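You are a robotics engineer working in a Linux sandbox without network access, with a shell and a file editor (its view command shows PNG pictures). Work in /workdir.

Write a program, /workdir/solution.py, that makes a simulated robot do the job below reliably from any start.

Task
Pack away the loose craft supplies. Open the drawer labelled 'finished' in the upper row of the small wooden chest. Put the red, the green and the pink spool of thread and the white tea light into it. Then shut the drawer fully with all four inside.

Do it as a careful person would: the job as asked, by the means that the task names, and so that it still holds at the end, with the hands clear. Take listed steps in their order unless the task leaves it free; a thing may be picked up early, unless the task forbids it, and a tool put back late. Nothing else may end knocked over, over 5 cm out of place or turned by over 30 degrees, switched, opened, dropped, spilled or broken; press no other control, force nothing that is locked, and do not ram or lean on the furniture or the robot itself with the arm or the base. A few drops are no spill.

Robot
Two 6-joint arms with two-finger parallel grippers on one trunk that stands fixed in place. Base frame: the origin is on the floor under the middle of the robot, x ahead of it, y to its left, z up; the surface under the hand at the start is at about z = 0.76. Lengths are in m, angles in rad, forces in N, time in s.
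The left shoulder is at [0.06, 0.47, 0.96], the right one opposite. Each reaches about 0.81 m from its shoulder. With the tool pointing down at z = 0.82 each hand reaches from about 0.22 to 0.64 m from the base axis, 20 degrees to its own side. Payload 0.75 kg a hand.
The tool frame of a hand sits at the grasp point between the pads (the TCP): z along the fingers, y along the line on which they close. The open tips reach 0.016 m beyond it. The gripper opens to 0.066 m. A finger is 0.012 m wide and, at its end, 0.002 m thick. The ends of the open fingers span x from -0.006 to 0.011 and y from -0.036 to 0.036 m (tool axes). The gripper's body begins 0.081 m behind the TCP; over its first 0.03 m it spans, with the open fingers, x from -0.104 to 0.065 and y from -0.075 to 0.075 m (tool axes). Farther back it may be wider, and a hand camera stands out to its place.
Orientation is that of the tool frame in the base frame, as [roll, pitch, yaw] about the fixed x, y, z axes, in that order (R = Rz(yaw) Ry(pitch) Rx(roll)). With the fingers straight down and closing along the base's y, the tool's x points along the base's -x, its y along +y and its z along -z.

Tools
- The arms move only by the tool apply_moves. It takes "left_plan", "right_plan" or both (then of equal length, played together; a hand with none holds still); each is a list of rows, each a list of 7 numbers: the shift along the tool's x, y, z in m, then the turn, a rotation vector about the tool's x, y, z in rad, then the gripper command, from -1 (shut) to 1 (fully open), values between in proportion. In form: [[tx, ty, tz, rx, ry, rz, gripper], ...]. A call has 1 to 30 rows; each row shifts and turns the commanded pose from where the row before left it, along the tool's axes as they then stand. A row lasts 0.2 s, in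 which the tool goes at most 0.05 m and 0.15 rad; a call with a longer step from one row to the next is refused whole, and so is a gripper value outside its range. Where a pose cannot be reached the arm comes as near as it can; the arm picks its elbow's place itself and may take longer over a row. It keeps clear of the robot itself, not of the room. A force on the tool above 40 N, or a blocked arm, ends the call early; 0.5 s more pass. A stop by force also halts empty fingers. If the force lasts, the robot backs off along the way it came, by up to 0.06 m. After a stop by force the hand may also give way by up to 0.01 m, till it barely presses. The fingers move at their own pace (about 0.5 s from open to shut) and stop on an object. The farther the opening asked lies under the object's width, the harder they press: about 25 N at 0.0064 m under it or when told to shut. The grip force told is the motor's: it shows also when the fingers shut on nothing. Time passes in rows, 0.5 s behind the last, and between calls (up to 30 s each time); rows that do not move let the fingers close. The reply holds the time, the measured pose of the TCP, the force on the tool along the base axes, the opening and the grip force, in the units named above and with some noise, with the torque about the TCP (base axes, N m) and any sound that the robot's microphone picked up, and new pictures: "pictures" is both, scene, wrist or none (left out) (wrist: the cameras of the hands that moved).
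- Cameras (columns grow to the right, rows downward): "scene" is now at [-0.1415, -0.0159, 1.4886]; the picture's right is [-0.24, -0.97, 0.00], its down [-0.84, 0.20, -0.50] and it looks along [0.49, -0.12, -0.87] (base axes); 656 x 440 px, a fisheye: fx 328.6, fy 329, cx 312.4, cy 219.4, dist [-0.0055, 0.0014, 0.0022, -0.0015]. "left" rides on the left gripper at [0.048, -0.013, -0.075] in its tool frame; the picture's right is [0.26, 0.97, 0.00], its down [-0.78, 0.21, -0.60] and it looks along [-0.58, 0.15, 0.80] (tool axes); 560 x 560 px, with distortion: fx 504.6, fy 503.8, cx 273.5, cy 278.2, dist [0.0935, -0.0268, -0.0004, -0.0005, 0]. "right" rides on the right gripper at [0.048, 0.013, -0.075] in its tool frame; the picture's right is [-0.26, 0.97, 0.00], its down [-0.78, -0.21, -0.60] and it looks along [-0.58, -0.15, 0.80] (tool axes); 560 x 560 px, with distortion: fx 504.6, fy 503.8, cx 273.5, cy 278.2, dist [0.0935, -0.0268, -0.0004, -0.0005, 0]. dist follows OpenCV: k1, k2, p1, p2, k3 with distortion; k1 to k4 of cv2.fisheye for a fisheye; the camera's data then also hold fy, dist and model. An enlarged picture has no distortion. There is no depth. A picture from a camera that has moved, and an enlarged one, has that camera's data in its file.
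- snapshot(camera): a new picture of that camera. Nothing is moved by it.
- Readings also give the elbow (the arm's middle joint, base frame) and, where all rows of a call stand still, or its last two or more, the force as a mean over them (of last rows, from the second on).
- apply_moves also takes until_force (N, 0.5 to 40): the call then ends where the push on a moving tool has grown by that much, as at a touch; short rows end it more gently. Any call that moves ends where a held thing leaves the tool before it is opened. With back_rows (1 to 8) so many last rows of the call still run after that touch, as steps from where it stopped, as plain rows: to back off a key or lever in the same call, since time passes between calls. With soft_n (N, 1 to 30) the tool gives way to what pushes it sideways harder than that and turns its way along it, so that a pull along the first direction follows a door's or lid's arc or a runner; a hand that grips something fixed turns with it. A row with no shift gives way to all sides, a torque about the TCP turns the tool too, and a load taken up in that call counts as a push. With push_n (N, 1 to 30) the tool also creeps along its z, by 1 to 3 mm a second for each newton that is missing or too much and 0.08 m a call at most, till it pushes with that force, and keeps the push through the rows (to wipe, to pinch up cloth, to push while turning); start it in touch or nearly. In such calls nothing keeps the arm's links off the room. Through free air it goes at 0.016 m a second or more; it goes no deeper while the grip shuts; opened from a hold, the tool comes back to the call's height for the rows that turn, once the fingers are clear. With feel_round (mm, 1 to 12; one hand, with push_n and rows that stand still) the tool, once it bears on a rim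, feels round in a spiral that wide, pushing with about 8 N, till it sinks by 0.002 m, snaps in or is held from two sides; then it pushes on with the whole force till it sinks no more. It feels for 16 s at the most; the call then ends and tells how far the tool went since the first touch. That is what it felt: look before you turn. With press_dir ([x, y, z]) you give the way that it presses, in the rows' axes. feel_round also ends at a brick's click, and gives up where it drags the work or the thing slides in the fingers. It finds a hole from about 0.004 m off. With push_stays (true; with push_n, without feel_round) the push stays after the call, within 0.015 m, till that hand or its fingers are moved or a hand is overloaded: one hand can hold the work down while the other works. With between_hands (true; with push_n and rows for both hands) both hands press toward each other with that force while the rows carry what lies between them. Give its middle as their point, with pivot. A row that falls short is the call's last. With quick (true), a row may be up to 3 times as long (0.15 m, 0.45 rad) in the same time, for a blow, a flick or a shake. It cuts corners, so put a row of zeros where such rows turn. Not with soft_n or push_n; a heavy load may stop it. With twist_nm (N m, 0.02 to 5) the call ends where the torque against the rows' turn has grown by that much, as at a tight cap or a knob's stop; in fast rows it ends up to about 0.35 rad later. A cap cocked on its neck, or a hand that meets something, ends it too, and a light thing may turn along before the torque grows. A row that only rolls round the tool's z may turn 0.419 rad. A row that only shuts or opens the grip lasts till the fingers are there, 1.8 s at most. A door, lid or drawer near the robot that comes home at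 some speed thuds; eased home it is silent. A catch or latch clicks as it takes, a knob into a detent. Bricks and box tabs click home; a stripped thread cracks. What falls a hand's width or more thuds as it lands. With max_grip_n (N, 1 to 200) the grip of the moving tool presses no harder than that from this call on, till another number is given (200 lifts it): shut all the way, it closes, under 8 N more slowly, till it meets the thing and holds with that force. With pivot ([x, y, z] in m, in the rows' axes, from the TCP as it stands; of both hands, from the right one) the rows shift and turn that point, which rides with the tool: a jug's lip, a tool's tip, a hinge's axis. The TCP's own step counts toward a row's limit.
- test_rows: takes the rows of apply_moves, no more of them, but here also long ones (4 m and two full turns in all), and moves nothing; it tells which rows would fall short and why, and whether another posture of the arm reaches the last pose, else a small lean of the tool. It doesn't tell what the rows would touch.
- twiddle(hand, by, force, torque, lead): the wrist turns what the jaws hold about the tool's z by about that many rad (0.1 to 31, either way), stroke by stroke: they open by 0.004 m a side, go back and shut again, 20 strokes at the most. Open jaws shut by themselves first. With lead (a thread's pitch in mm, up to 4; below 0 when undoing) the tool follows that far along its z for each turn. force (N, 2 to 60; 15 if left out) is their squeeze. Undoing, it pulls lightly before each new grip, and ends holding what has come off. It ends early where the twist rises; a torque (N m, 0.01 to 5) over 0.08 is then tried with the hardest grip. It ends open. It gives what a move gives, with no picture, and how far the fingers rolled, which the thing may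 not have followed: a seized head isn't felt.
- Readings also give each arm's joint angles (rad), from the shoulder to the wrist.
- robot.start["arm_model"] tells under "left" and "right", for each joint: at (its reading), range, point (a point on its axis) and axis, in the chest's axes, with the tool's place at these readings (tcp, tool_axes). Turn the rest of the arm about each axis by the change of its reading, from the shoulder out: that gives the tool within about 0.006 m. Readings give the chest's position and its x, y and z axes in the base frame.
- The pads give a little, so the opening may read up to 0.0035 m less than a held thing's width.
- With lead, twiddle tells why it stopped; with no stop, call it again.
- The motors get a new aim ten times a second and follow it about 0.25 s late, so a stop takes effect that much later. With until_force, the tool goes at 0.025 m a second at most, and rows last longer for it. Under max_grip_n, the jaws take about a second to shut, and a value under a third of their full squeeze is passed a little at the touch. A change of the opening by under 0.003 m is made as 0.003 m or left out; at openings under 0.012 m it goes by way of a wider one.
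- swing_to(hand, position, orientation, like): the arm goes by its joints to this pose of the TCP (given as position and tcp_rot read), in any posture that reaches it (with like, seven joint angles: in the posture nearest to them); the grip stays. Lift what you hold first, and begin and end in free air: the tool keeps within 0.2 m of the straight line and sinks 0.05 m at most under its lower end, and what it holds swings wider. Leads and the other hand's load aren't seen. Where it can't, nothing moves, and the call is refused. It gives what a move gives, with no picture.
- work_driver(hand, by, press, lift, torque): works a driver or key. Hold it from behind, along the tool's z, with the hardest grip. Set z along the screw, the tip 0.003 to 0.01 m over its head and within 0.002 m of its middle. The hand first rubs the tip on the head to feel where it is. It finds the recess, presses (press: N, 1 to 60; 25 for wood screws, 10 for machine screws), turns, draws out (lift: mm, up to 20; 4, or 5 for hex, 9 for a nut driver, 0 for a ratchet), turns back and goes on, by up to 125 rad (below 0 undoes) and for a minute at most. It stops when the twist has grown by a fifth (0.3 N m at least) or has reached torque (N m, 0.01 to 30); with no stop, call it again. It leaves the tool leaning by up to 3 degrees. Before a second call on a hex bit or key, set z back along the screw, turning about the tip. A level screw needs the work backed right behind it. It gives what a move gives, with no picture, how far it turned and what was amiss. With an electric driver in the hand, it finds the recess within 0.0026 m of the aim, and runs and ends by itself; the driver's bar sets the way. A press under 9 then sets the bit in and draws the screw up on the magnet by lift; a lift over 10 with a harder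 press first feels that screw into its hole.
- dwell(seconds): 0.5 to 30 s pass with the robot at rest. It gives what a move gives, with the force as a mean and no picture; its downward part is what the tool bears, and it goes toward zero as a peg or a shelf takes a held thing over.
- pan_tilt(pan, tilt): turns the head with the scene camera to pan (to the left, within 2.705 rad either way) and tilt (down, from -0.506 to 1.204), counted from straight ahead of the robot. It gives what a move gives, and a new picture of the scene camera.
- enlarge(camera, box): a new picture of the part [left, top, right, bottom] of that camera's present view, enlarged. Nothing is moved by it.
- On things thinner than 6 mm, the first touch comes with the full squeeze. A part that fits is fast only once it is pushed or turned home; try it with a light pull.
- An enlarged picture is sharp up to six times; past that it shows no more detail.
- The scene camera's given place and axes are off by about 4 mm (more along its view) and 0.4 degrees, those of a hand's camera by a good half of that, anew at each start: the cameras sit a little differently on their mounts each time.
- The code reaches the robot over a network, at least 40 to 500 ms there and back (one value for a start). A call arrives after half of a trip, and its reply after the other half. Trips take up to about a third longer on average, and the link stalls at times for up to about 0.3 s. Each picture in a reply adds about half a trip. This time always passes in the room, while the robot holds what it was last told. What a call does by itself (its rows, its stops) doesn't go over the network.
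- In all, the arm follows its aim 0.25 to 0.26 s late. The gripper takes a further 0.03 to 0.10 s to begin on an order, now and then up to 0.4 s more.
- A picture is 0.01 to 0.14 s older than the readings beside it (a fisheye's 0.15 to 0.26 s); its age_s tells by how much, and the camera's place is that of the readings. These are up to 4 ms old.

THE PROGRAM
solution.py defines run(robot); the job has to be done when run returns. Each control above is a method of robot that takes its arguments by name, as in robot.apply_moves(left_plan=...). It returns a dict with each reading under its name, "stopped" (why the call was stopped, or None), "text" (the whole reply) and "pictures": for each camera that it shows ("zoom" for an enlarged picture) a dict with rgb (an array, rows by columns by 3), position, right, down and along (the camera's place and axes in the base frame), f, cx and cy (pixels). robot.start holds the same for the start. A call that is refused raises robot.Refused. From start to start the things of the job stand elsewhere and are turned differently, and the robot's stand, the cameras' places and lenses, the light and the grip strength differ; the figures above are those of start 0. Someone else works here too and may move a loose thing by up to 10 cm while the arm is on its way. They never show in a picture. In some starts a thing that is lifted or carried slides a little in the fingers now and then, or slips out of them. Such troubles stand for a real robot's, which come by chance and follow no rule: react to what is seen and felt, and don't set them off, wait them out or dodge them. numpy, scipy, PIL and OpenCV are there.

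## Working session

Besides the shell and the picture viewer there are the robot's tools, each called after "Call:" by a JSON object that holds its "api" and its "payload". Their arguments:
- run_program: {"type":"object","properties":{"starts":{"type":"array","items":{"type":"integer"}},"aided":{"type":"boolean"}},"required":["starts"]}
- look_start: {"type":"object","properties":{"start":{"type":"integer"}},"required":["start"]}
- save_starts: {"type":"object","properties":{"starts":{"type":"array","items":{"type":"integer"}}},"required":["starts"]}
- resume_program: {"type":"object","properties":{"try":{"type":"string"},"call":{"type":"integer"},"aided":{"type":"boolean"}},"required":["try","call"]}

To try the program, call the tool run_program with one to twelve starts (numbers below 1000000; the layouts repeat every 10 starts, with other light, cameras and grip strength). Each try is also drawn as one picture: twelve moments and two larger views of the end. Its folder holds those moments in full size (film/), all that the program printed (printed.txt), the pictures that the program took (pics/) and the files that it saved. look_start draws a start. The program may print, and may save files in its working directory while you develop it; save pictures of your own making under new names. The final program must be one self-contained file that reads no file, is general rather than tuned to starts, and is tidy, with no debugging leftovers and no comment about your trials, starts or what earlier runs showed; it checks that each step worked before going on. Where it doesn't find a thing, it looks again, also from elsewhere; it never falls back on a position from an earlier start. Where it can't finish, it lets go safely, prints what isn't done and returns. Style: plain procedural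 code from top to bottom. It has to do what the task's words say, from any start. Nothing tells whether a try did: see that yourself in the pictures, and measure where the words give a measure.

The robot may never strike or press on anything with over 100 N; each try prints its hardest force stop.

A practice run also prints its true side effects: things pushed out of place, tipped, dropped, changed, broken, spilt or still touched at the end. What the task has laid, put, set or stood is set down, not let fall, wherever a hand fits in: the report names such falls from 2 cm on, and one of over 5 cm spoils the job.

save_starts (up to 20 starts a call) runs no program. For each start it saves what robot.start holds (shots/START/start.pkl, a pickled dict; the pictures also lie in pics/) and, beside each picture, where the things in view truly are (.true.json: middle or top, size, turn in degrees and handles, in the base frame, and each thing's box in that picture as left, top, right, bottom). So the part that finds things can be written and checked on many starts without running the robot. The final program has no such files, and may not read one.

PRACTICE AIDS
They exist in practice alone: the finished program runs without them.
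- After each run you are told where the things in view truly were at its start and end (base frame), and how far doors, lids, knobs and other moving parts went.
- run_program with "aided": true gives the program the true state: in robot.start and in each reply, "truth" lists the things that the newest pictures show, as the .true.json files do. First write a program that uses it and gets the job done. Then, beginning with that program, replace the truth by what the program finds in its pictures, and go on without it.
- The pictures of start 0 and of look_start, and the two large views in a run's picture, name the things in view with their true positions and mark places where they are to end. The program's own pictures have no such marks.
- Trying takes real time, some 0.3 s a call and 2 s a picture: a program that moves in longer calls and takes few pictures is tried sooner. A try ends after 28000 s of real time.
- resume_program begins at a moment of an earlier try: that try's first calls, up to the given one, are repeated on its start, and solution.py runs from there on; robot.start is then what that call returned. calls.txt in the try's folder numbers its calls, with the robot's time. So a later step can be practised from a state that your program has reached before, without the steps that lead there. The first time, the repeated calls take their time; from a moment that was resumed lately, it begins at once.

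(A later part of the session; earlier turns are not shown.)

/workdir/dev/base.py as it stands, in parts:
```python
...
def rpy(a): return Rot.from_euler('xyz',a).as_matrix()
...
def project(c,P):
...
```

Call:
{"api": "run_program", "payload": {"starts": [21,26,33,47,58], "aided": true}}

```text
start 21: the program ran to its end; ended at 55 s after 35 calls; force stops 0; side effects: none; picture: runs/004_start21/film.png
truly, at the start (base frame, m): finished drawer middle [0.612, 0.056, 0.891], slid to 0.0005 (shut 0.0, open 0.12); thread spool middle [0.472, -0.141, 0.781], turned 49.0 degrees; thread spool middle [0.453, -0.089, 0.781], turned -154.0 degrees; thread spool middle [0.507, 0.234, 0.781], turned 72.0 degrees; tea light middle [0.407, 0.075, 0.772], turned 35.0 degrees
truly, at the end (base frame, m): finished drawer middle [0.612, 0.056, 0.891], slid to 0.0005 (shut 0.0, open 0.12); thread spool middle [0.472, -0.141, 0.781], turned 49.0 degrees; thread spool middle [0.453, -0.089, 0.781], turned -154.0 degrees; thread spool middle [0.481, 0.279, 0.781], turned 72.0 degrees; tea light middle [0.407, 0.075, 0.772], turned 35.0 degrees; rings drawer middle [0.61, 0.312, 0.891], slid to 0.0014 (shut 0.0, open 0.12)
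truly, parts that move: finished drawer slides from 0 (shut) to 120 (open) mm: 0.5 at the start, 0.5 to 0.5 on the way, 0.5 at the end; rings drawer slides from 0 (shut) to 120 (open) mm: 1.4 at the start, 1.4 to 1.4 on the way, 1.4 at the end; circles drawer slides from 0 (shut) to 120 (open) mm: 1 at the start, 1 to 1 on the way, 1 at the end; caps drawer slides from 0 (shut) to 120 (open) mm: 0.2 at the start, 0.2 to 0.2 on the way, 0.2 at the end; domes drawer slides from 0 (shut) to 120 (open) mm: 0 at the start, 0 to 0 on the way, 0 at the end; magnets drawer slides from 0 (shut) to 120 (open) mm: 0.1 at the start, 0.1 to 0.1 on the way, 0.1 at the end
=None
view         t=17.1 cmd=[0.36  0.056 0.9  ] err_mm=[-1.8  1.   3.5] rot=[-0.2 -0.3 -0.2] F=[-6.6, 14.0, -0.8] op=0.066 gf=0.1 stop=None
mid          t=18.9 cmd=[0.33 0.2  0.98] err_mm=[ 0.7 -3.4 -4.3] rot=[ 0.1  0.2 -0. ] F=[7.7, -9.1, -0.4] op=0.066 gf=0.0 stop=None
above        t=20.6 cmd=[0.4365 0.2515 0.8985] err_mm=[-0.7 -1.2  4.6] rot=[-0.6 -0.2  0.1] F=[1.0, -2.6, 6.4] op=0.066 gf=0.0 stop=None
near         t=21.9 cmd=[0.4806 0.2405 0.8388] err_mm=[-5.   1.1 -1.4] rot=[-0.2  0.3 -0. ] F=[-8.8, 4.8, 6.0] op=0.066 gf=0.0 stop=None
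up           t=23.3 cmd=[0.4248 0.2544 0.9145] err_mm=[ 0.9 -0.5 -7.6] rot=[0.  0.8 0.1] F=[11.5, -6.2, -3.6] op=0.066 gf=0.1 stop=None
above        t=25.4 cmd=[0.3798 0.1059 0.8967] err_mm=[-0.6  1.5  2.1] rot=[-0.3 -0.1  0.5] F=[-9.3, 11.3, -1.2] op=0.066 gf=0.0 stop=None
near         t=26.8 cmd=[0.3968 0.0866 0.8263] err_mm=[-2.5  1.7  0.3] rot=[ 0.   0.4 -0. ] F=[-8.2, 9.8, 4.3] op=0.066 gf=0.0 stop=None
up           t=28.1 cmd=[0.3753 0.1111 0.9155] err_mm=[ -0.6  -0.7 -12.3] rot=[ 0.4  0.7 -0.1] F=[9.4, -11.1, -3.3] op=0.066 gf=0.1 stop=None
park         t=31.0 cmd=[0.3  0.45 1.15] err_mm=[ 3.3  0.1 -7.8] rot=[-1.   0.8 -0.1] F=[-1.3, 0.4, -7.4] op=0.066 gf=0.0 stop=None
above        t=34.1 cmd=[ 0.4398 -0.1667  0.9157] err_mm=[-1.  -5.8 -1.6] rot=[-0.7  0.4 -0.4] F=[-11.7, -8.5, 0.7] op=0.066 gf=0.0 stop=None
near         t=35.5 cmd=[ 0.4599 -0.1506  0.8453] err_mm=[-1.7 -4.5 -3. ] rot=[-0.7  0.4 -0.1] F=[-10.3, -9.6, 3.0] op=0.066 gf=0.0 stop=None
up           t=36.9 cmd=[ 0.4345 -0.171   0.9345] err_mm=[  3.   -0.7 -14.5] rot=[-1.2  1.  -0.1] F=[11.0, 7.1, -3.1] op=0.066 gf=0.0 stop=None
above        t=38.6 cmd=[ 0.3857 -0.1163  0.8985] err_mm=[ 3.7 -0.6  1. ] rot=[-0.4 -0.2 -0.5] F=[2.4, 2.9, 4.9] op=0.066 gf=0.1 stop=None
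near         t=39.9 cmd=[ 0.4278 -0.0992  0.8388] err_mm=[-1.4 -2.2 -1.9] rot=[-1.   0.1 -0.1] F=[-8.7, -9.2, 5.3] op=0.066 gf=0.0 stop=None
up           t=41.3 cmd=[ 0.3745 -0.1208  0.9145] err_mm=[  3.9  -0.2 -11.1] rot=[-1.4  0.4 -0.3] F=[9.3, 10.4, -4.8] op=0.066 gf=0.0 stop=None
view         t=43.0 cmd=[ 0.33  -0.094  1.   ] err_mm=[ 1.2 -4.1 -5.8] rot=[-0.9 -0.2 -0.4] F=[-6.0, -11.9, -6.5] op=0.066 gf=0.1 stop=None
view         t=44.5 cmd=[ 0.36  -0.024  0.95 ] err_mm=[-0.2 -5.4 -2.6] rot=[-0.9  0.1 -0.7] F=[-7.6, -13.9, -1.6] op=0.066 gf=0.2 stop=None
park         t=47.7 cmd=[ 0.3  -0.45  1.15] err_mm=[ 1.6  3.7 -6.9] rot=[-0.1  0.8  0. ] F=[1.4, 0.5, -8.2] op=0.066 gf=0.1 stop=None

start 26: the program ran to its end; ended at 63 s after 40 calls; force stops 0; side effects: none; picture: runs/004_start26/film.png
truly, at the start (base frame, m): finished drawer middle [0.612, 0.106, 0.891], slid to 0.0005 (shut 0.0, open 0.12); thread spool middle [0.387, -0.121, 0.781], turned -133.0 degrees; thread spool middle [0.358, 0.094, 0.781], turned 15.0 degrees; thread spool middle [0.449, 0.416, 0.781], turned 76.0 degrees; tea light middle [0.496, 0.262, 0.772], turned -65.0 degrees; circles drawer middle [0.611, 0.234, 0.891], slid to 0.001 (shut 0.0, open 0.12)
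truly, at the end (base frame, m): finished drawer middle [0.612, 0.106, 0.891], slid to 0.0005 (shut 0.0, open 0.12); thread spool middle [0.387, -0.121, 0.781], turned -133.0 degrees; thread spool middle [0.414, 0.09, 0.781], turned 18.0 degrees; thread spool middle [0.449, 0.416, 0.781], turned 76.0 degrees; tea light middle [0.496, 0.262, 0.772], turned -65.0 degrees
truly, parts that move: finished drawer slides from 0 (shut) to 120 (open) mm: 0.5 at the start, 0.5 to 0.5 on the way, 0.5 at the end; circles drawer slides from 0 (shut) to 120 (open) mm: 1 at the start, 1 to 1 on the way, 1 at the end; rings drawer slides from 0 (shut) to 120 (open) mm: 1.4 at the start, 1.4 to 1.4 on the way, 1.4 at the end; caps drawer slides from 0 (shut) to 120 (open) mm: 0.2 at the start, 0.2 to 0.2 on the way, 0.2 at the end; domes drawer slides from 0 (shut) to 120 (open) mm: 0 at the start, 0 to 0 on the way, 0 at the end; magnets drawer slides from 0 (shut) to 120 (open) mm: 0.1 at the start, 0.1 to 0.1 on the way, 0.1 at the end
.0 stop=None
above        t=18.9 cmd=[0.3324 0.1262 0.9157] err_mm=[-1.1  3.7  1. ] rot=[0.2 0.  0.1] F=[-7.1, 9.6, -0.1] op=0.0661 gf=0.0 stop=None
near         t=20.2 cmd=[0.3484 0.1061 0.8453] err_mm=[-0.2  3.   2. ] rot=[0.2 0.2 0. ] F=[-7.4, 10.4, 3.3] op=0.0661 gf=0.1 stop=None
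up           t=21.5 cmd=[0.3282 0.1316 0.9345] err_mm=[ 1.6 -2.  -8.7] rot=[ 0.5  0.5 -0.1] F=[7.9, -10.9, -2.3] op=0.0661 gf=0.1 stop=None
above        t=24.0 cmd=[0.3766 0.421  0.8985] err_mm=[-0.7 -2.1 -4. ] rot=[-0.6  0.7  0.1] F=[10.9, -2.6, -1.2] op=0.0661 gf=0.0 stop=None
near         t=26.2 cmd=[0.4218 0.4179 0.8388] err_mm=[-3.2 -2.2  0.4] rot=[-0.6  0.6  0.2] F=[-9.6, 1.7, 4.1] op=0.0661 gf=0.0 stop=None
up           t=28.3 cmd=[0.3645 0.4218 0.9145] err_mm=[ 2.3 -1.3 -2.9] rot=[-0.3  0.4  0.1] F=[11.6, -1.8, -3.4] op=0.0661 gf=0.1 stop=None
above        t=29.9 cmd=[0.4252 0.278  0.8795] err_mm=[-2.6  1.8  0.4] rot=[-0.3 -0.   0.1] F=[-10.0, 6.6, 2.5] op=0.0661 gf=0.0 stop=None
near         t=31.2 cmd=[0.4694 0.268  0.8198] err_mm=[-2.8 -0.   2.4] rot=[-0.2 -0.  -0. ] F=[-9.5, 4.4, 5.6] op=0.0661 gf=0.1 stop=None
up           t=32.5 cmd=[0.4134 0.2807 0.8955] err_mm=[ 2.3 -0.6 -6.4] rot=[ 0.2  0.5 -0.1] F=[11.7, -5.5, -5.5] op=0.0661 gf=0.2 stop=None
park         t=35.0 cmd=[0.3  0.45 1.15] err_mm=[-1.9  0.9 -1.6] rot=[-0.7 -0.4  0. ] F=[-8.2, 0.0, -9.3] op=0.0661 gf=0.1 stop=None
above        t=38.0 cmd=[ 0.3589 -0.151   0.9157] err_mm=[-1.7 -5.6 -1.6] rot=[-0.9  0.4 -0.2] F=[-9.4, -10.3, 0.0] op=0.0661 gf=0.0 stop=None
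near         t=39.3 cmd=[ 0.3764 -0.1323  0.8453] err_mm=[-2.2 -4.7 -1.4] rot=[-0.9  0.4  0.1] F=[-7.8, -9.4, 2.8] op=0.0661 gf=0.0 stop=None
up           t=40.7 cmd=[ 0.3542 -0.156   0.9345] err_mm=[  1.5  -1.3 -11.5] rot=[-1.4  0.5 -0. ] F=[9.4, 8.3, -3.0] op=0.0661 gf=0.0 stop=None
view         t=42.3 cmd=[ 0.33  -0.044  1.   ] err_mm=[-0.1 -3.5 -4.5] rot=[-0.7 -0.1  0.1] F=[-8.5, -15.7, -5.5] op=0.0661 gf=0.1 stop=None
view         t=43.8 cmd=[0.36  0.026 0.95 ] err_mm=[ 0.1 -4.8 -5.4] rot=[-1.   0.1 -0. ] F=[-6.3, -14.6, -0.1] op=0.0661 gf=0.1 stop=None
park         t=47.1 cmd=[ 0.3  -0.45  1.15] err_mm=[ 1.8  3.4 -5.6] rot=[-0.1  0.7  0.2] F=[-0.3, 0.3, -9.5] op=0.0661 gf=0.1 stop=None
shape        t=58.6 cmd=[0.25 0.   1.1 ] err_mm=[ 0.5  4.  -0.6] rot=[ 0.6 -0.3  0.5] F=[-6.0, 10.4, 0.6] op=0.028 gf=0.1 stop=None
shape        t=62.3 cmd=[0.25 0.   1.1 ] err_mm=[-1.   2.1  0.8] rot=[-1.1 11.6  0.1] F=[-5.8, 7.7, 0.9] op=0.028 gf=0.0 stop=None

start 33: the program ran to its end; ended at 54 s after 35 calls; force stops 0; side effects: none; picture: runs/004_start33/film.png
truly, at the start (base frame, m): finished drawer middle [0.612, 0.056, 0.891], slid to 0.0005 (shut 0.0, open 0.12); thread spool middle [0.479, -0.083, 0.781], turned -2.0 degrees; thread spool middle [0.464, -0.006, 0.781], turned 64.0 degrees; thread spool middle [0.288, 0.278, 0.781], turned -18.0 degrees; tea light middle [0.355, 0.135, 0.772], turned -138.0 degrees; circles drawer middle [0.611, 0.184, 0.891], slid to 0.001 (shut 0.0, open 0.12)
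truly, at the end (base frame, m): finished drawer middle [0.612, 0.056, 0.891], slid to 0.0005 (shut 0.0, open 0.12); thread spool middle [0.479, -0.083, 0.781], turned -2.0 degrees; thread spool middle [0.464, -0.006, 0.781], turned 64.0 degrees; thread spool middle [0.288, 0.278, 0.781], turned -18.0 degrees; tea light middle [0.355, 0.135, 0.772], turned -138.0 degrees; rings drawer middle [0.61, 0.312, 0.891], slid to 0.0014 (shut 0.0, open 0.12)
truly, parts that move: finished drawer slides from 0 (shut) to 120 (open) mm: 0.5 at the start, 0.5 to 0.5 on the way, 0.5 at the end; circles drawer slides from 0 (shut) to 120 (open) mm: 1 at the start, 1 to 1 on the way, 1 at the end; rings drawer slides from 0 (shut) to 120 (open) mm: 1.4 at the start, 1.4 to 1.4 on the way, 1.4 at the end; caps drawer slides from 0 (shut) to 120 (open) mm: 0.2 at the start, 0.2 to 0.2 on the way, 0.2 at the end; domes drawer slides from 0 (shut) to 120 (open) mm: 0 at the start, 0 to 0 on the way, 0 at the end; magnets drawer slides from 0 (shut) to 120 (open) mm: 0.1 at the start, 0.1 to 0.1 on the way, 0.1 at the end
 op=0.066 gf=0.1 stop=None
view         t=16.1 cmd=[0.36  0.056 0.9  ] err_mm=[-0.5  3.2  0.4] rot=[ 0.1 -0.1 -0.1] F=[-6.2, 16.1, -1.6] op=0.066 gf=0.1 stop=None
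mid          t=17.9 cmd=[0.33 0.2  0.98] err_mm=[ 2.2 -3.2 -4.2] rot=[ 0.3  0.1 -0.3] F=[8.8, -10.7, 0.6] op=0.066 gf=0.1 stop=None
above        t=19.9 cmd=[0.3981 0.0245 0.8985] err_mm=[0.3 5.5 0.1] rot=[0.5 0.3 0.2] F=[-6.8, 15.0, 0.9] op=0.066 gf=0.0 stop=None
near         t=21.3 cmd=[0.4393 0.0054 0.8388] err_mm=[-1.9  2.6  0.8] rot=[0.4 0.3 0.1] F=[-10.7, 14.2, 3.8] op=0.066 gf=0.1 stop=None
up           t=22.6 cmd=[0.3871 0.0296 0.9145] err_mm=[  2.2  -0.4 -13.9] rot=[1.1 0.5 0. ] F=[8.7, -14.6, -4.3] op=0.066 gf=0.1 stop=None
above        t=25.0 cmd=[0.2565 0.3045 0.9157] err_mm=[ 0.6 -3.2 -0.2] rot=[-0.1 -0.   0.2] F=[9.3, -9.4, -1.6] op=0.066 gf=0.0 stop=None
near         t=26.4 cmd=[0.2762 0.2879 0.8453] err_mm=[ 1.8 -2.3  4. ] rot=[-0.5 -0.7  0. ] F=[1.6, -2.4, 8.1] op=0.066 gf=0.0 stop=None
up           t=27.7 cmd=[0.2513 0.3089 0.9345] err_mm=[-2.8  0.8 -6.7] rot=[ 0.3  0.7 -0.2] F=[-1.0, -0.3, -9.4] op=0.066 gf=0.1 stop=None
above        t=29.6 cmd=[0.3278 0.1659 0.8967] err_mm=[-1.6  2.9  0.7] rot=[0.  0.3 0.3] F=[-7.5, 10.7, 1.0] op=0.066 gf=0.0 stop=None
near         t=30.9 cmd=[0.3448 0.1466 0.8263] err_mm=[-2.   2.5  2. ] rot=[-0.1  0.2  0.3] F=[-6.6, 7.9, 4.5] op=0.066 gf=0.1 stop=None
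up           t=32.2 cmd=[0.3233 0.171  0.9155] err_mm=[ 0.1 -2.  -6.9] rot=[ 0.3  0.4 -0.1] F=[8.4, -9.3, -3.6] op=0.066 gf=0.1 stop=None
park         t=34.9 cmd=[0.3  0.45 1.15] err_mm=[-1.7 -0.4 -2.4] rot=[-1.   0.1 -0.1] F=[-8.9, 0.8, -11.4] op=0.066 gf=0.2 stop=None
above        t=38.1 cmd=[ 0.4114 -0.1095  0.8985] err_mm=[-0.6 -4.5 -2.2] rot=[-1.   0.2 -0.2] F=[-7.1, -10.6, 2.3] op=0.066 gf=0.0 stop=None
near         t=39.5 cmd=[ 0.4536 -0.0929  0.8388] err_mm=[-2.  -3.7 -2.1] rot=[-1.2  0.1  0.1] F=[-8.6, -9.5, 4.8] op=0.066 gf=0.1 stop=None
up           t=40.8 cmd=[ 0.4001 -0.1139  0.9145] err_mm=[  3.3  -1.6 -14.5] rot=[-1.6  0.6 -0. ] F=[9.1, 11.2, -5.4] op=0.066 gf=0.0 stop=None
view         t=42.4 cmd=[ 0.33  -0.094  1.   ] err_mm=[  1.1  -2.3 -15.5] rot=[-2.2  0.7 -0. ] F=[0.0, -1.8, -7.4] op=0.066 gf=0.0 stop=None
view         t=43.9 cmd=[ 0.36  -0.024  0.95 ] err_mm=[ 0.8 -5.  -3. ] rot=[-0.9 -0.1 -0.2] F=[-5.6, -11.6, 1.2] op=0.066 gf=0.1 stop=None
park         t=47.2 cmd=[ 0.3  -0.45  1.15] err_mm=[ 1.9  1.7 -4.6] rot=[-0.2  0.7  0.4] F=[0.2, 1.9, -8.8] op=0.066 gf=0.0 stop=None

start 47: the program ran to its end; ended at 50 s after 35 calls; force stops 0; side effects: none; picture: runs/004_start47/film.png
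truly, at the start (base frame, m): finished drawer middle [0.612, 0.056, 0.891], slid to 0.0005 (shut 0.0, open 0.12); thread spool middle [0.368, -0.184, 0.781], turned -145.0 degrees; thread spool middle [0.366, -0.005, 0.781], turned 149.0 degrees; thread spool middle [0.415, 0.344, 0.781], turned -60.0 degrees; tea light middle [0.457, 0.1, 0.772], turned -164.0 degrees
truly, at the end (base frame, m): finished drawer middle [0.612, 0.056, 0.891], slid to 0.0005 (shut 0.0, open 0.12); thread spool middle [0.368, -0.184, 0.781], turned -145.0 degrees; thread spool middle [0.366, -0.005, 0.781], turned 149.0 degrees; thread spool middle [0.415, 0.344, 0.781], turned -60.0 degrees; tea light middle [0.457, 0.1, 0.772], turned -164.0 degrees; rings drawer middle [0.61, 0.312, 0.891], slid to 0.0014 (shut 0.0, open 0.12)
truly, parts that move: finished drawer slides from 0 (shut) to 120 (open) mm: 0.5 at the start, 0.5 to 0.5 on the way, 0.5 at the end; rings drawer slides from 0 (shut) to 120 (open) mm: 1.4 at the start, 1.4 to 1.4 on the way, 1.4 at the end; circles drawer slides from 0 (shut) to 120 (open) mm: 1 at the start, 1 to 1 on the way, 1 at the end; caps drawer slides from 0 (shut) to 120 (open) mm: 0.2 at the start, 0.2 to 0.2 on the way, 0.2 at the end; domes drawer slides from 0 (shut) to 120 (open) mm: 0 at the start, 0 to 0 on the way, 0 at the end; magnets drawer slides from 0 (shut) to 120 (open) mm: 0.1 at the start, 0.1 to 0.1 on the way, 0.1 at the end
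stop=None
view         t=14.8 cmd=[0.36  0.056 0.9  ] err_mm=[-1.   1.3  3.7] rot=[-0.1 -0.2 -0.1] F=[-6.6, 16.2, -0.9] op=0.0659 gf=0.1 stop=None
mid          t=16.4 cmd=[0.33 0.2  0.98] err_mm=[ 0.1 -3.5 -5.1] rot=[ 0.3  0.2 -0. ] F=[9.9, -11.6, 0.0] op=0.0659 gf=0.0 stop=None
above        t=18.1 cmd=[0.3437 0.0296 0.9157] err_mm=[1.4 1.3 2.5] rot=[-0.2  0.1  0.3] F=[-9.2, 15.6, -2.5] op=0.0659 gf=0.1 stop=None
near         t=19.3 cmd=[0.3576 0.008  0.8453] err_mm=[0.5 2.9 1.6] rot=[0.1 0.3 0.2] F=[-9.2, 14.4, 2.7] op=0.0659 gf=0.1 stop=None
up           t=20.6 cmd=[0.34   0.0354 0.9345] err_mm=[  2.5  -1.4 -13.2] rot=[0.8 0.7 0. ] F=[11.1, -15.9, -1.4] op=0.0659 gf=0.2 stop=None
above        t=23.1 cmd=[0.3762 0.3578 0.9157] err_mm=[-1.1 -2.2 -5. ] rot=[-0.3  1.2 -0.1] F=[13.6, -6.8, -1.2] op=0.0659 gf=0.0 stop=None
near         t=24.3 cmd=[0.4005 0.3492 0.8453] err_mm=[-0.1 -1.1  2.4] rot=[-0.9  0.1 -0.2] F=[-4.6, 0.3, 5.3] op=0.0659 gf=0.0 stop=None
up           t=25.6 cmd=[0.3698 0.3601 0.9345] err_mm=[ -2.5  -0.9 -12.4] rot=[-0.3  1.7 -0.3] F=[0.3, 0.2, -10.0] op=0.0659 gf=0.0 stop=None
above        t=27.7 cmd=[0.3894 0.1266 0.8795] err_mm=[1.4 2.9 1.8] rot=[-0.3  0.   0. ] F=[-8.4, 9.9, 4.1] op=0.0659 gf=0.1 stop=None
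near         t=28.9 cmd=[0.4317 0.11   0.8198] err_mm=[-0.5 -0.2  2.9] rot=[-0.   0.2 -0.1] F=[-9.0, 10.2, 4.9] op=0.0659 gf=0.1 stop=None
up           t=30.2 cmd=[0.3782 0.131  0.8955] err_mm=[ 1.2 -2.  -8.5] rot=[0.6 0.6 0. ] F=[9.2, -10.7, -5.9] op=0.0659 gf=0.0 stop=None
park         t=32.9 cmd=[0.3  0.45 1.15] err_mm=[-0.2  1.8 -3.8] rot=[-0.8 -0.3 -0.3] F=[-9.5, 0.3, -10.7] op=0.0659 gf=0.1 stop=None
above        t=35.5 cmd=[ 0.3378 -0.212   0.9157] err_mm=[ 1.8 -1.9  1.8] rot=[-0.1 -0.2 -0.6] F=[1.6, 0.6, 5.7] op=0.0659 gf=0.1 stop=None
near         t=36.7 cmd=[ 0.3567 -0.1945  0.8453] err_mm=[-1.9 -3.8 -0.9] rot=[-0.6 -0.1 -0.2] F=[-4.8, -5.7, 4.2] op=0.0659 gf=0.1 stop=None
up           t=37.9 cmd=[ 0.3328 -0.2167  0.9345] err_mm=[ -1.2  -3.3 -13. ] rot=[-1.6  1.  -0.2] F=[0.6, 0.3, -8.5] op=0.0659 gf=0.2 stop=None
view         t=39.5 cmd=[ 0.33  -0.094  1.   ] err_mm=[-1.  -1.9 -3.1] rot=[-0.6 -0.   0.2] F=[-8.1, -13.7, -4.0] op=0.0659 gf=0.1 stop=None
view         t=41.0 cmd=[ 0.36  -0.024  0.95 ] err_mm=[-0.4 -5.3 -3.8] rot=[-1.2  0.3 -0.6] F=[-7.5, -14.5, -0.7] op=0.0659 gf=0.0 stop=None
park         t=44.0 cmd=[ 0.3  -0.45  1.15] err_mm=[ 1.5  2.7 -5.2] rot=[-0.3  0.7  0.2] F=[-1.7, 0.1, -8.5] op=0.0659 gf=0.0 stop=None

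start 58: the program ran to its end; ended at 59 s after 35 calls; force stops 0; side effects: none; picture: runs/004_start58/film.png
truly, at the start (base frame, m): finished drawer middle [0.612, 0.056, 0.891], slid to 0.0005 (shut 0.0, open 0.12); thread spool middle [0.479, -0.176, 0.781], turned 81.0 degrees; thread spool middle [0.3, -0.235, 0.781], turned -117.0 degrees; thread spool middle [0.364, 0.372, 0.781], turned -110.0 degrees; tea light middle [0.425, 0.195, 0.772], turned -78.0 degrees; circles drawer middle [0.611, 0.184, 0.891], slid to 0.001 (shut 0.0, open 0.12)
truly, at the end (base frame, m): finished drawer middle [0.612, 0.056, 0.891], slid to 0.0005 (shut 0.0, open 0.12); thread spool middle [0.479, -0.176, 0.781], turned 81.0 degrees; thread spool middle [0.3, -0.235, 0.781], turned -117.0 degrees; thread spool middle [0.364, 0.372, 0.781], turned -110.0 degrees; tea light middle [0.425, 0.195, 0.772], turned -78.0 degrees; rings drawer middle [0.61, 0.312, 0.891], slid to 0.0014 (shut 0.0, open 0.12)
truly, parts that move: finished drawer slides from 0 (shut) to 120 (open) mm: 0.5 at the start, 0.5 to 0.5 on the way, 0.5 at the end; circles drawer slides from 0 (shut) to 120 (open) mm: 1 at the start, 1 to 1 on the way, 1 at the end; rings drawer slides from 0 (shut) to 120 (open) mm: 1.4 at the start, 1.4 to 1.4 on the way, 1.4 at the end; caps drawer slides from 0 (shut) to 120 (open) mm: 0.2 at the start, 0.2 to 0.2 on the way, 0.2 at the end; domes drawer slides from 0 (shut) to 120 (open) mm: 0 at the start, 0 to 0 on the way, 0 at the end; magnets drawer slides from 0 (shut) to 120 (open) mm: 0.1 at the start, 0.1 to 0.1 on the way, 0.1 at the end
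op=None
view         t=18.8 cmd=[0.36  0.056 0.9  ] err_mm=[-0.1  1.6  2.2] rot=[ 0.  -0.2  0.1] F=[-6.4, 15.9, -1.5] op=0.066 gf=0.0 stop=None
mid          t=20.7 cmd=[0.33 0.2  0.98] err_mm=[ 3.2 -4.4 -2.9] rot=[ 0.2 -0.1 -0.1] F=[9.2, -11.1, 1.1] op=0.066 gf=0.1 stop=None
above        t=22.7 cmd=[0.3248 0.3846 0.9157] err_mm=[-3.4 -1.1 -0.9] rot=[-0.4  0.7 -0.1] F=[10.5, -6.4, 1.6] op=0.066 gf=0.1 stop=None
near         t=24.2 cmd=[0.3493 0.3767 0.8453] err_mm=[ 1.4 -2.8  4.5] rot=[-0.7 -0.3 -0.1] F=[1.7, -1.5, 7.8] op=0.066 gf=0.0 stop=None
up           t=25.8 cmd=[0.3183 0.3867 0.9345] err_mm=[-2.6 -1.1 -7.9] rot=[-0.4  1.1  0. ] F=[0.0, -0.1, -10.1] op=0.066 gf=0.1 stop=None
above        t=27.8 cmd=[0.3921 0.2198 0.8967] err_mm=[-2.5  3.7  0.6] rot=[-0.   0.3  0.3] F=[-10.2, 8.9, -0.3] op=0.066 gf=0.1 stop=None
near         t=29.3 cmd=[0.4127 0.2043 0.8263] err_mm=[-2.6  3.2  0.7] rot=[-0.   0.5  0.3] F=[-9.3, 8.9, 4.1] op=0.066 gf=0.0 stop=None
up           t=30.8 cmd=[0.3867 0.2239 0.9155] err_mm=[ 1.9 -0.5 -7.7] rot=[0.2 0.6 0.2] F=[12.0, -6.2, -2.5] op=0.066 gf=0.0 stop=None
park         t=33.5 cmd=[0.3  0.45 1.15] err_mm=[ 2.1  1.4 -4.1] rot=[-0.8  0.6 -0.1] F=[-2.1, -1.0, -9.2] op=0.066 gf=0.0 stop=None
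above        t=36.5 cmd=[ 0.4453 -0.1996  0.9157] err_mm=[-1.3 -4.6 -1.2] rot=[-0.6  0.6 -0.6] F=[-12.8, -9.7, -0.5] op=0.066 gf=0.1 stop=None
near         t=38.0 cmd=[ 0.4664 -0.1849  0.8453] err_mm=[-2.7 -4.9 -0.4] rot=[-0.7  0.6 -0.2] F=[-12.7, -9.5, 3.8] op=0.066 gf=0.1 stop=None
up           t=39.5 cmd=[ 0.4397 -0.2036  0.9345] err_mm=[  2.7  -1.6 -14.2] rot=[-1.2  1.1 -0.2] F=[9.8, 6.9, -4.0] op=0.066 gf=0.2 stop=None
above        t=41.5 cmd=[ 0.2706 -0.2638  0.9157] err_mm=[ 4.  -0.8 -6.4] rot=[-1.1  0.6 -0.1] F=[10.6, 9.9, -1.7] op=0.066 gf=0.1 stop=None
near         t=43.1 cmd=[ 0.289  -0.2458  0.8453] err_mm=[2.9 1.5 4.3] rot=[-0.2 -0.5 -0.1] F=[2.5, 1.1, 8.7] op=0.066 gf=0.0 stop=None
up           t=44.6 cmd=[ 0.2657 -0.2686  0.9345] err_mm=[ -2.5  -4.6 -12.4] rot=[-1.5  0.7 -0.3] F=[0.9, -1.3, -10.2] op=0.066 gf=0.0 stop=None
view         t=46.7 cmd=[ 0.33  -0.094  1.   ] err_mm=[-0.4 -3.8 -3. ] rot=[-0.5  0.2  0.2] F=[-8.4, -15.2, -6.3] op=0.066 gf=0.1 stop=None
view         t=48.4 cmd=[ 0.36  -0.024  0.95 ] err_mm=[-0.6 -3.8 -3.3] rot=[-0.8 -0.  -0.4] F=[-4.6, -8.6, 1.6] op=0.066 gf=0.1 stop=None
park         t=51.7 cmd=[ 0.3  -0.45  1.15] err_mm=[ 1.6  5.  -6.3] rot=[-0.1  0.9  0.4] F=[-1.6, -0.4, -10.2] op=0.066 gf=0.0 stop=None
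```

```bash
cd /workdir
python3 - <<'EOF'
exec(open('dev/base.py').read())
L=pickle.load(open('runs/004_start26/log.pkl','rb'))
ims=[]
for i,(t,h,p,R,o) in enumerate(L):
    if t=='shapez':
        c=o['pictures']['zoom']; im=c['rgb'][...,::-1].copy(); im=(255*(im/255.)**0.6).astype(np.uint8)
        oo=L[i-1][4]; P=np.array(oo['left_position']); Rm=rpy(oo['left_tcp_rot'])
        ax=0 if not ims else 1
        for z in np.arange(-0.14,0.021,0.02):
            for x in np.arange(-0.12,0.081,0.02):
                q=np.zeros(3); q[ax]=x; q[2]=z
                if ax==0: q[1]=-0.02
                u=project(c,P+Rm@q)[0]; cv2.circle(im,tuple(np.int32(u)),4 if abs(x)+abs(z)<1e-6 else 1,(0,0,255),-1)
        ims.append(im)
cv2.imwrite('view/a.png',cv2.resize(np.hstack(ims),None,fx=1.25,fy=1.25))
ims=[]
for s in (21,26,33,47,58):
    L=pickle.load(open(f'runs/004_start{s}/log.pkl','rb'))
    r=[cv2.resize(o['pictures'][h]['rgb'][...,::-1],(200,200),interpolation=cv2.INTER_AREA) for t,h,p,R,o in L if t in('above','near')]
    ims.append(np.hstack(r))
cv2.imwrite('view/b.png',np.vstack(ims))
EOF
```

```text
(no output)
```

View /workdir/view/a.png

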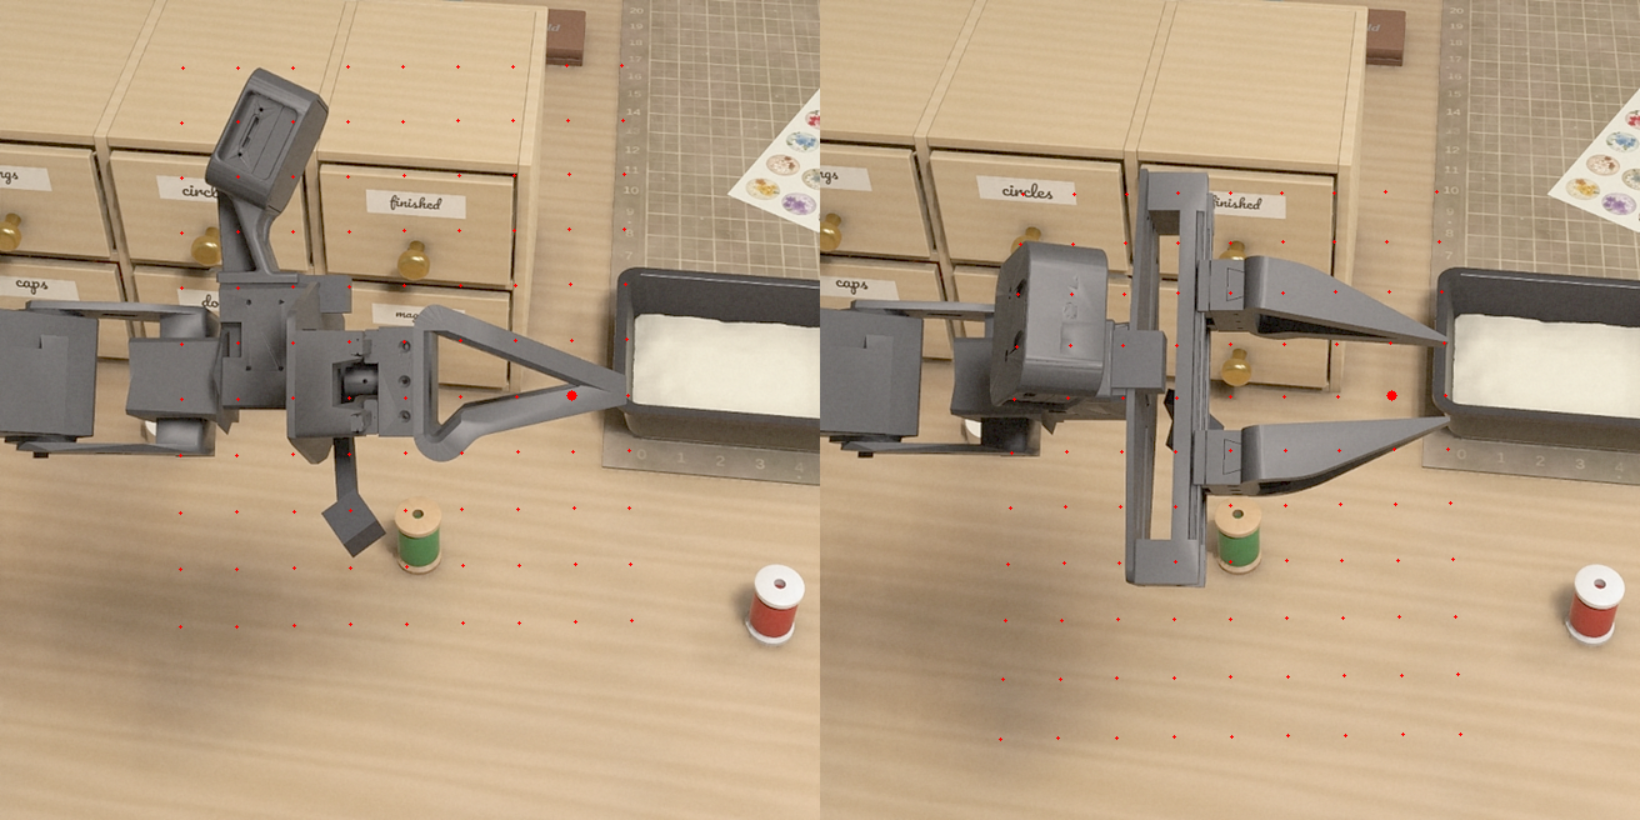

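View /workdir/view/b.png

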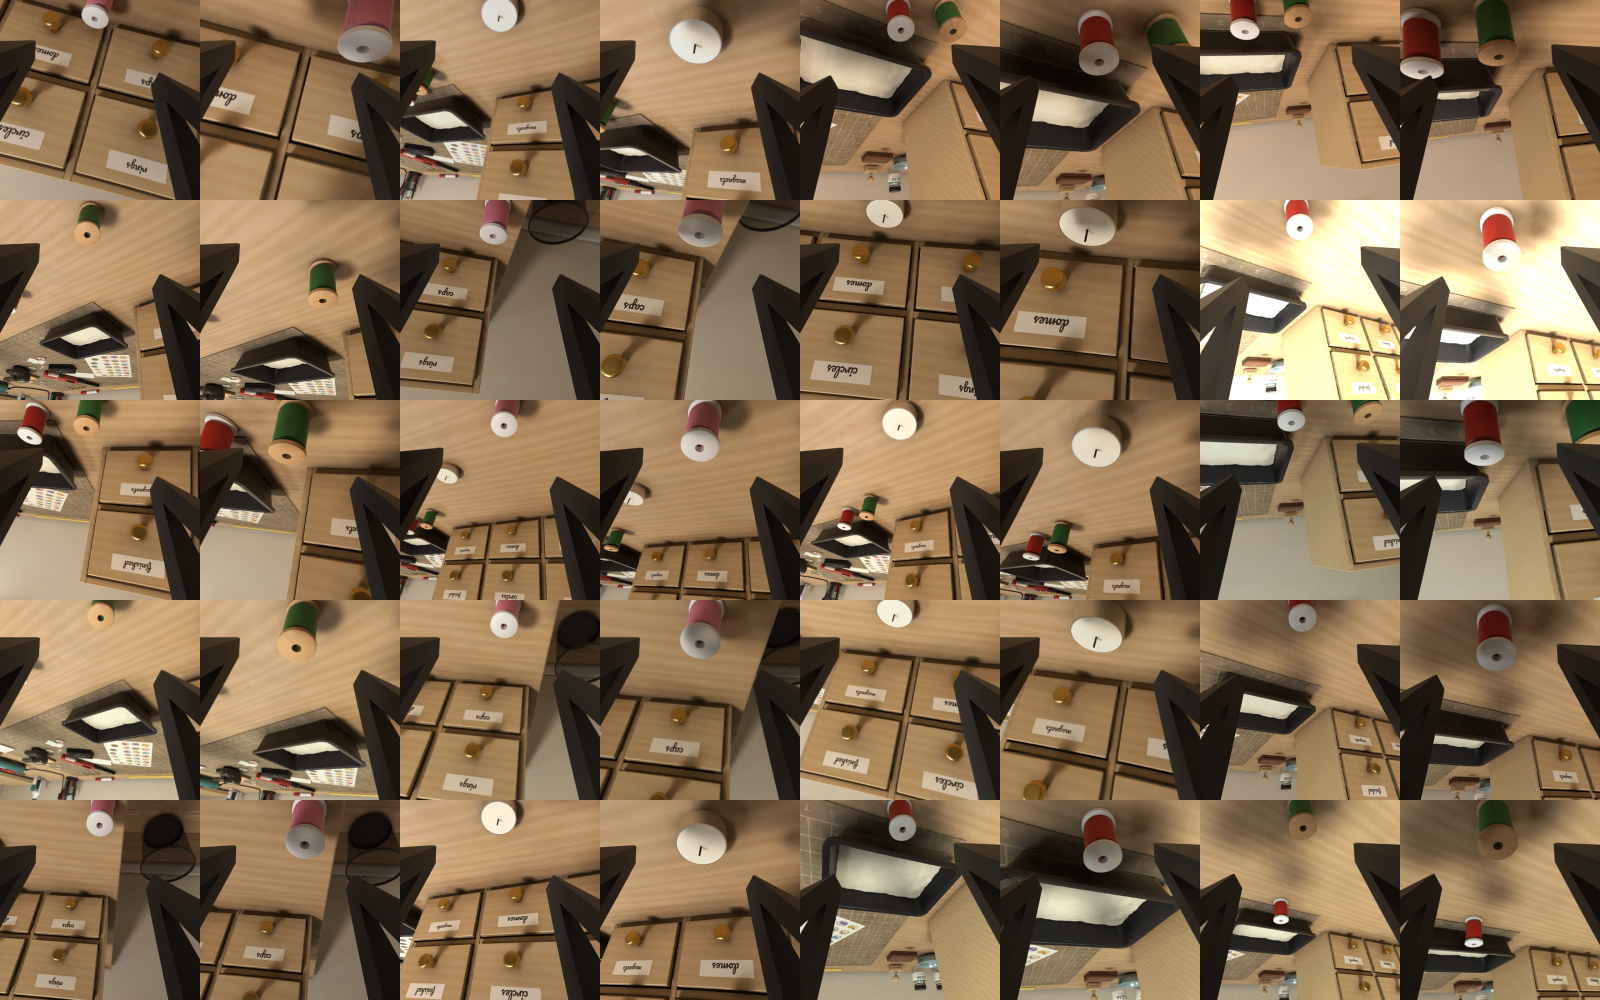

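```bash
cd /workdir
python3 - <<'EOF'
exec(open('dev/base.py').read())
for s in (21,26,33,47,58):
    L=pickle.load(open(f'runs/004_start{s}/log.pkl','rb'))
    for cam in('left','right','scene','zoom'):
        print(s,cam,' '.join(f"{t[:2]}{int(o['pictures'][cam]['rgb'].mean())}/{int(100*(o['pictures'][cam]['rgb'][...,0]>250).mean())}" for t,h,p,R,o in L if cam in o.get('pictures',{})))
for s in range(20):
    o=pickle.load(open(f'shots/{s}/start.pkl','rb'))
    print(s,[(int(c['rgb'].mean()),int(100*(c['rgb'][...,0]>250).mean())) for c in o['pictures'].values()],end='; ')
ims=[]
for s in (21,26,33,47,58):
    L=pickle.load(open(f'runs/004_start{s}/log.pkl','rb'))
    r=[cv2.resize(o['pictures'][h]['rgb'][...,::-1],(200,200),interpolation=cv2.INTER_AREA) for t,h,p,R,o in L if t in('view',)]
    ims.append(np.hstack(r))
cv2.imwrite('view/b.png',np.vstack(ims))
EOF
```

```text
21 left st122/0 vi112/0 vi109/0 vi116/0 vi112/0 vi95/0 vi105/0 ab95/0 ne94/0 ab111/0 ne110/0 fi83/0 fi79/0 fi72/0 fi69/0
21 right st124/0 ab96/0 ne75/0 ab114/0 ne91/0 vi105/0 vi108/0 fi127/0 fi107/0 fi99/0 fi83/0
21 scene st125/1 pa127/1
21 zoom al126/1 ch145/0 th155/6 th155/6 th141/0 th162/1
26 left st114/0 vi104/0 vi102/0 vi115/0 vi101/0 vi101/0 vi112/0 ab116/0 ne112/0 ab85/0 ne90/0 ab89/0 ne80/0 fi86/0 fi86/0 fi66/0 fi79/0 sh103/0 sh81/0
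26 right st211/74 ab183/57 ne177/48 vi194/64 vi180/54 fi210/74 fi190/63 fi170/53 fi141/44
26 scene st98/0 pa104/0 pa109/0 sh109/0 sh109/0
26 zoom al103/0 ch119/0 th143/0 th138/0 th103/0 th117/0 sh117/0 sh117/0
33 left st109/0 vi106/0 vi119/0 vi108/0 vi99/0 vi103/0 vi106/0 ab110/0 ne98/0 ab107/0 ne100/0 ab119/2 ne102/0 fi87/0 fi79/0 fi70/0 fi67/0
33 right st129/0 ab102/0 ne95/0 vi110/0 vi104/0 fi122/0 fi107/0 fi101/0 fi81/0
33 scene st97/0 pa96/0
33 zoom al95/0 ch109/0 th117/0 th116/0 th91/0 th122/0
47 left st113/0 vi117/0 vi123/0 vi125/0 vi118/0 vi99/0 vi119/0 ab128/0 ne117/0 ab99/0 ne85/0 ab115/0 ne99/0 fi82/0 fi72/0 fi68/0 fi61/0
47 right st118/0 ab99/0 ne82/0 vi93/0 vi99/0 fi111/0 fi103/0 fi100/0 fi68/0
47 scene st99/0 pa109/0
47 zoom al107/0 ch124/0 th149/0 th145/0 th108/0 th130/0
58 left st111/0 vi107/0 vi110/0 vi112/0 vi105/0 vi104/0 vi105/0 ab87/0 ne83/0 ab115/1 ne101/0 fi88/0 fi75/0 fi69/0 fi60/0
58 right st131/2 ab100/0 ne85/0 ab110/0 ne94/0 vi121/1 vi117/0 fi128/1 fi119/1 fi108/1 fi73/0
58 scene st117/0 pa107/0
58 zoom al105/0 ch122/0 th134/0 th138/0 th102/0 th128/0
0 [(108, 0), (116, 0), (116, 0)]; 1 [(121, 0), (115, 0), (131, 0)]; 2 [(111, 0), (121, 0), (110, 0)]; 3 [(97, 0), (124, 0), (115, 0)]; 4 [(111, 0), (118, 0), (96, 0)]; 5 [(119, 0), (127, 0), (130, 0)]; 6 [(129, 0), (126, 0), (89, 0)]; 7 [(94, 0), (121, 0), (111, 0)]; 8 [(116, 0), (146, 15), (118, 0)]; 9 [(125, 0), (112, 0), (109, 0)]; 10 [(106, 0), (114, 0), (110, 0)]; 11 [(105, 0), (113, 0), (116, 0)]; 12 [(110, 0), (119, 0), (111, 0)]; 13 [(106, 0), (128, 1), (113, 0)]; 14 [(118, 0), (106, 0), (111, 0)]; 15 [(128, 0), (118, 0), (116, 0)]; 16 [(135, 0), (141, 6), (122, 0)]; 17 [(120, 0), (126, 0), (120, 0)]; 18 [(99, 0), (136, 1), (122, 0)]; 19 [(110, 0), (134, 3), (102, 0)]; 
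```

View /workdir/view/b.png

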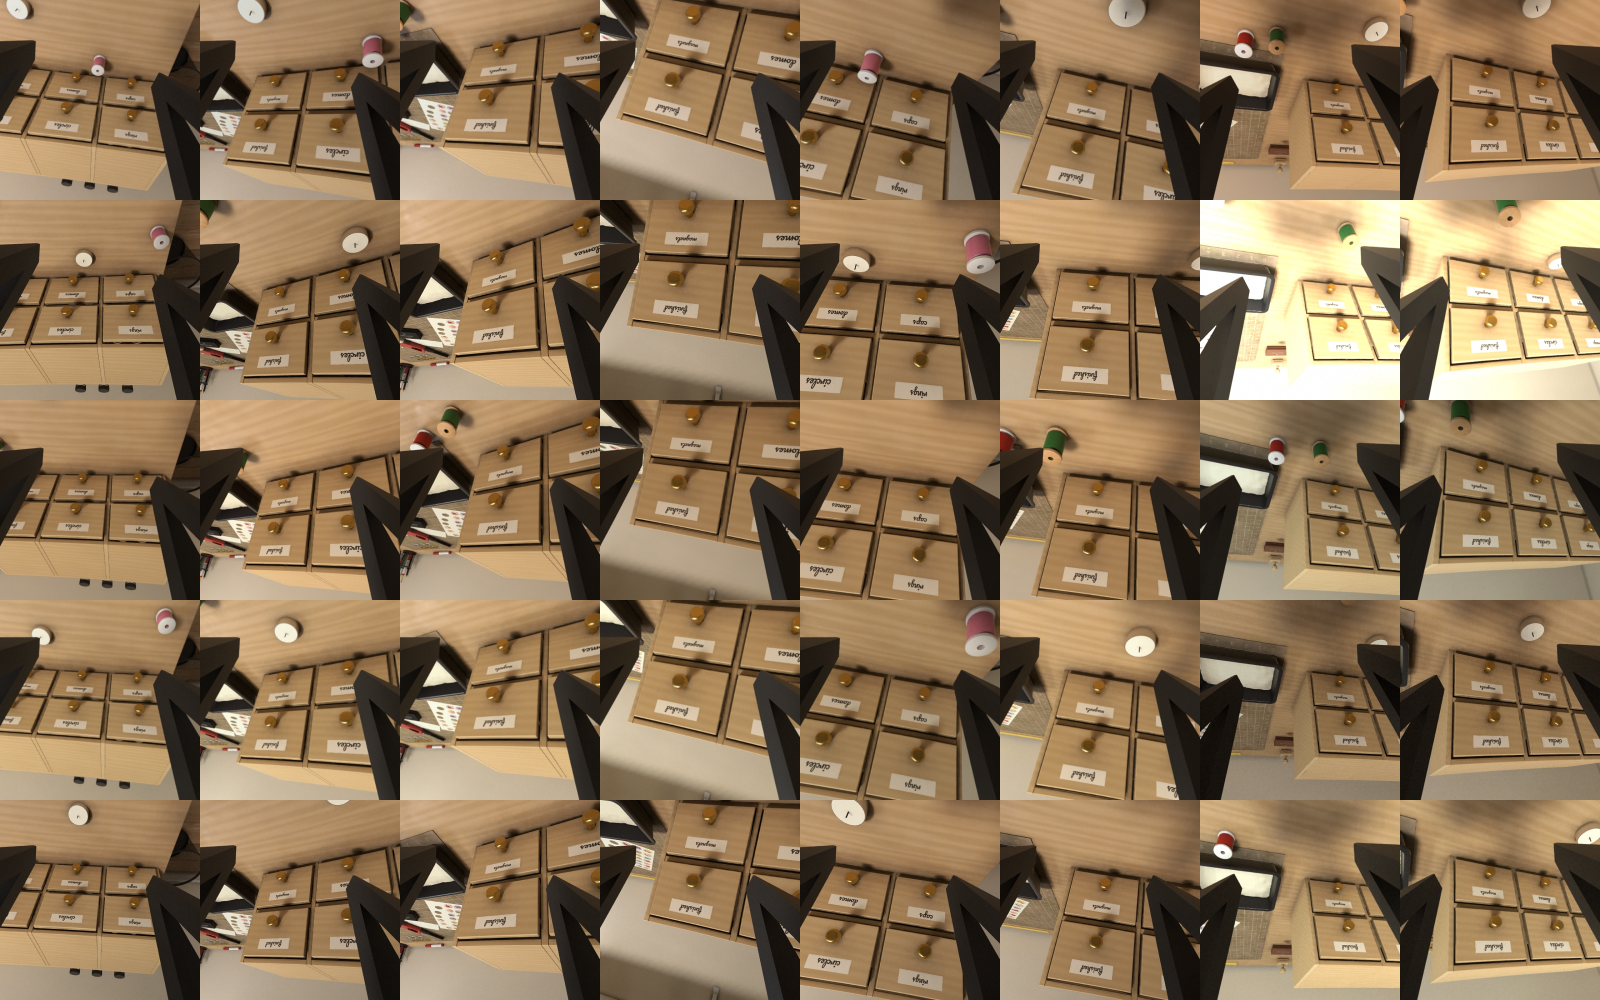

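Call:
{"api": "save_starts", "payload": {"starts": [100,101,102,103,104,105,106,107,108,109,110,111,112,113,114,115,116,117,118,119]}}

```text
shots/100: start.pkl, pics/000_scene.true.json, pics/000_right.true.json, pics/000_left.true.json
shots/101: start.pkl, pics/000_scene.true.json, pics/000_right.true.json, pics/000_left.true.json
shots/102: start.pkl, pics/000_scene.true.json, pics/000_right.true.json, pics/000_left.true.json
shots/103: start.pkl, pics/000_scene.true.json, pics/000_right.true.json, pics/000_left.true.json
shots/104: start.pkl, pics/000_scene.true.json, pics/000_right.true.json, pics/000_left.true.json
shots/105: start.pkl, pics/000_scene.true.json, pics/000_right.true.json, pics/000_left.true.json
shots/106: start.pkl, pics/000_scene.true.json, pics/000_right.true.json, pics/000_left.true.json
shots/107: start.pkl, pics/000_scene.true.json, pics/000_right.true.json, pics/000_left.true.json
shots/108: start.pkl, pics/000_scene.true.json, pics/000_right.true.json, pics/000_left.true.json
shots/109: start.pkl, pics/000_scene.true.json, pics/000_right.true.json, pics/000_left.true.json
shots/110: start.pkl, pics/000_scene.true.json, pics/000_right.true.json, pics/000_left.true.json
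shots/111: start.pkl, pics/000_scene.true.json, pics/000_right.true.json, pics/000_left.true.json
shots/112: start.pkl, pics/000_scene.true.json, pics/000_right.true.json, pics/000_left.true.json
shots/113: start.pkl, pics/000_scene.true.json, pics/000_right.true.json, pics/000_left.true.json
shots/114: start.pkl, pics/000_scene.true.json, pics/000_right.true.json, pics/000_left.true.json
shots/115: start.pkl, pics/000_scene.true.json, pics/000_right.true.json, pics/000_left.true.json
shots/116: start.pkl, pics/000_scene.true.json, pics/000_right.true.json, pics/000_left.true.json
shots/117: start.pkl, pics/000_scene.true.json, pics/000_right.true.json, pics/000_left.true.json
shots/118: start.pkl, pics/000_scene.true.json, pics/000_right.true.json, pics/000_left.true.json
shots/119: start.pkl, pics/000_scene.true.json, pics/000_right.true.json, pics/000_left.true.json
```

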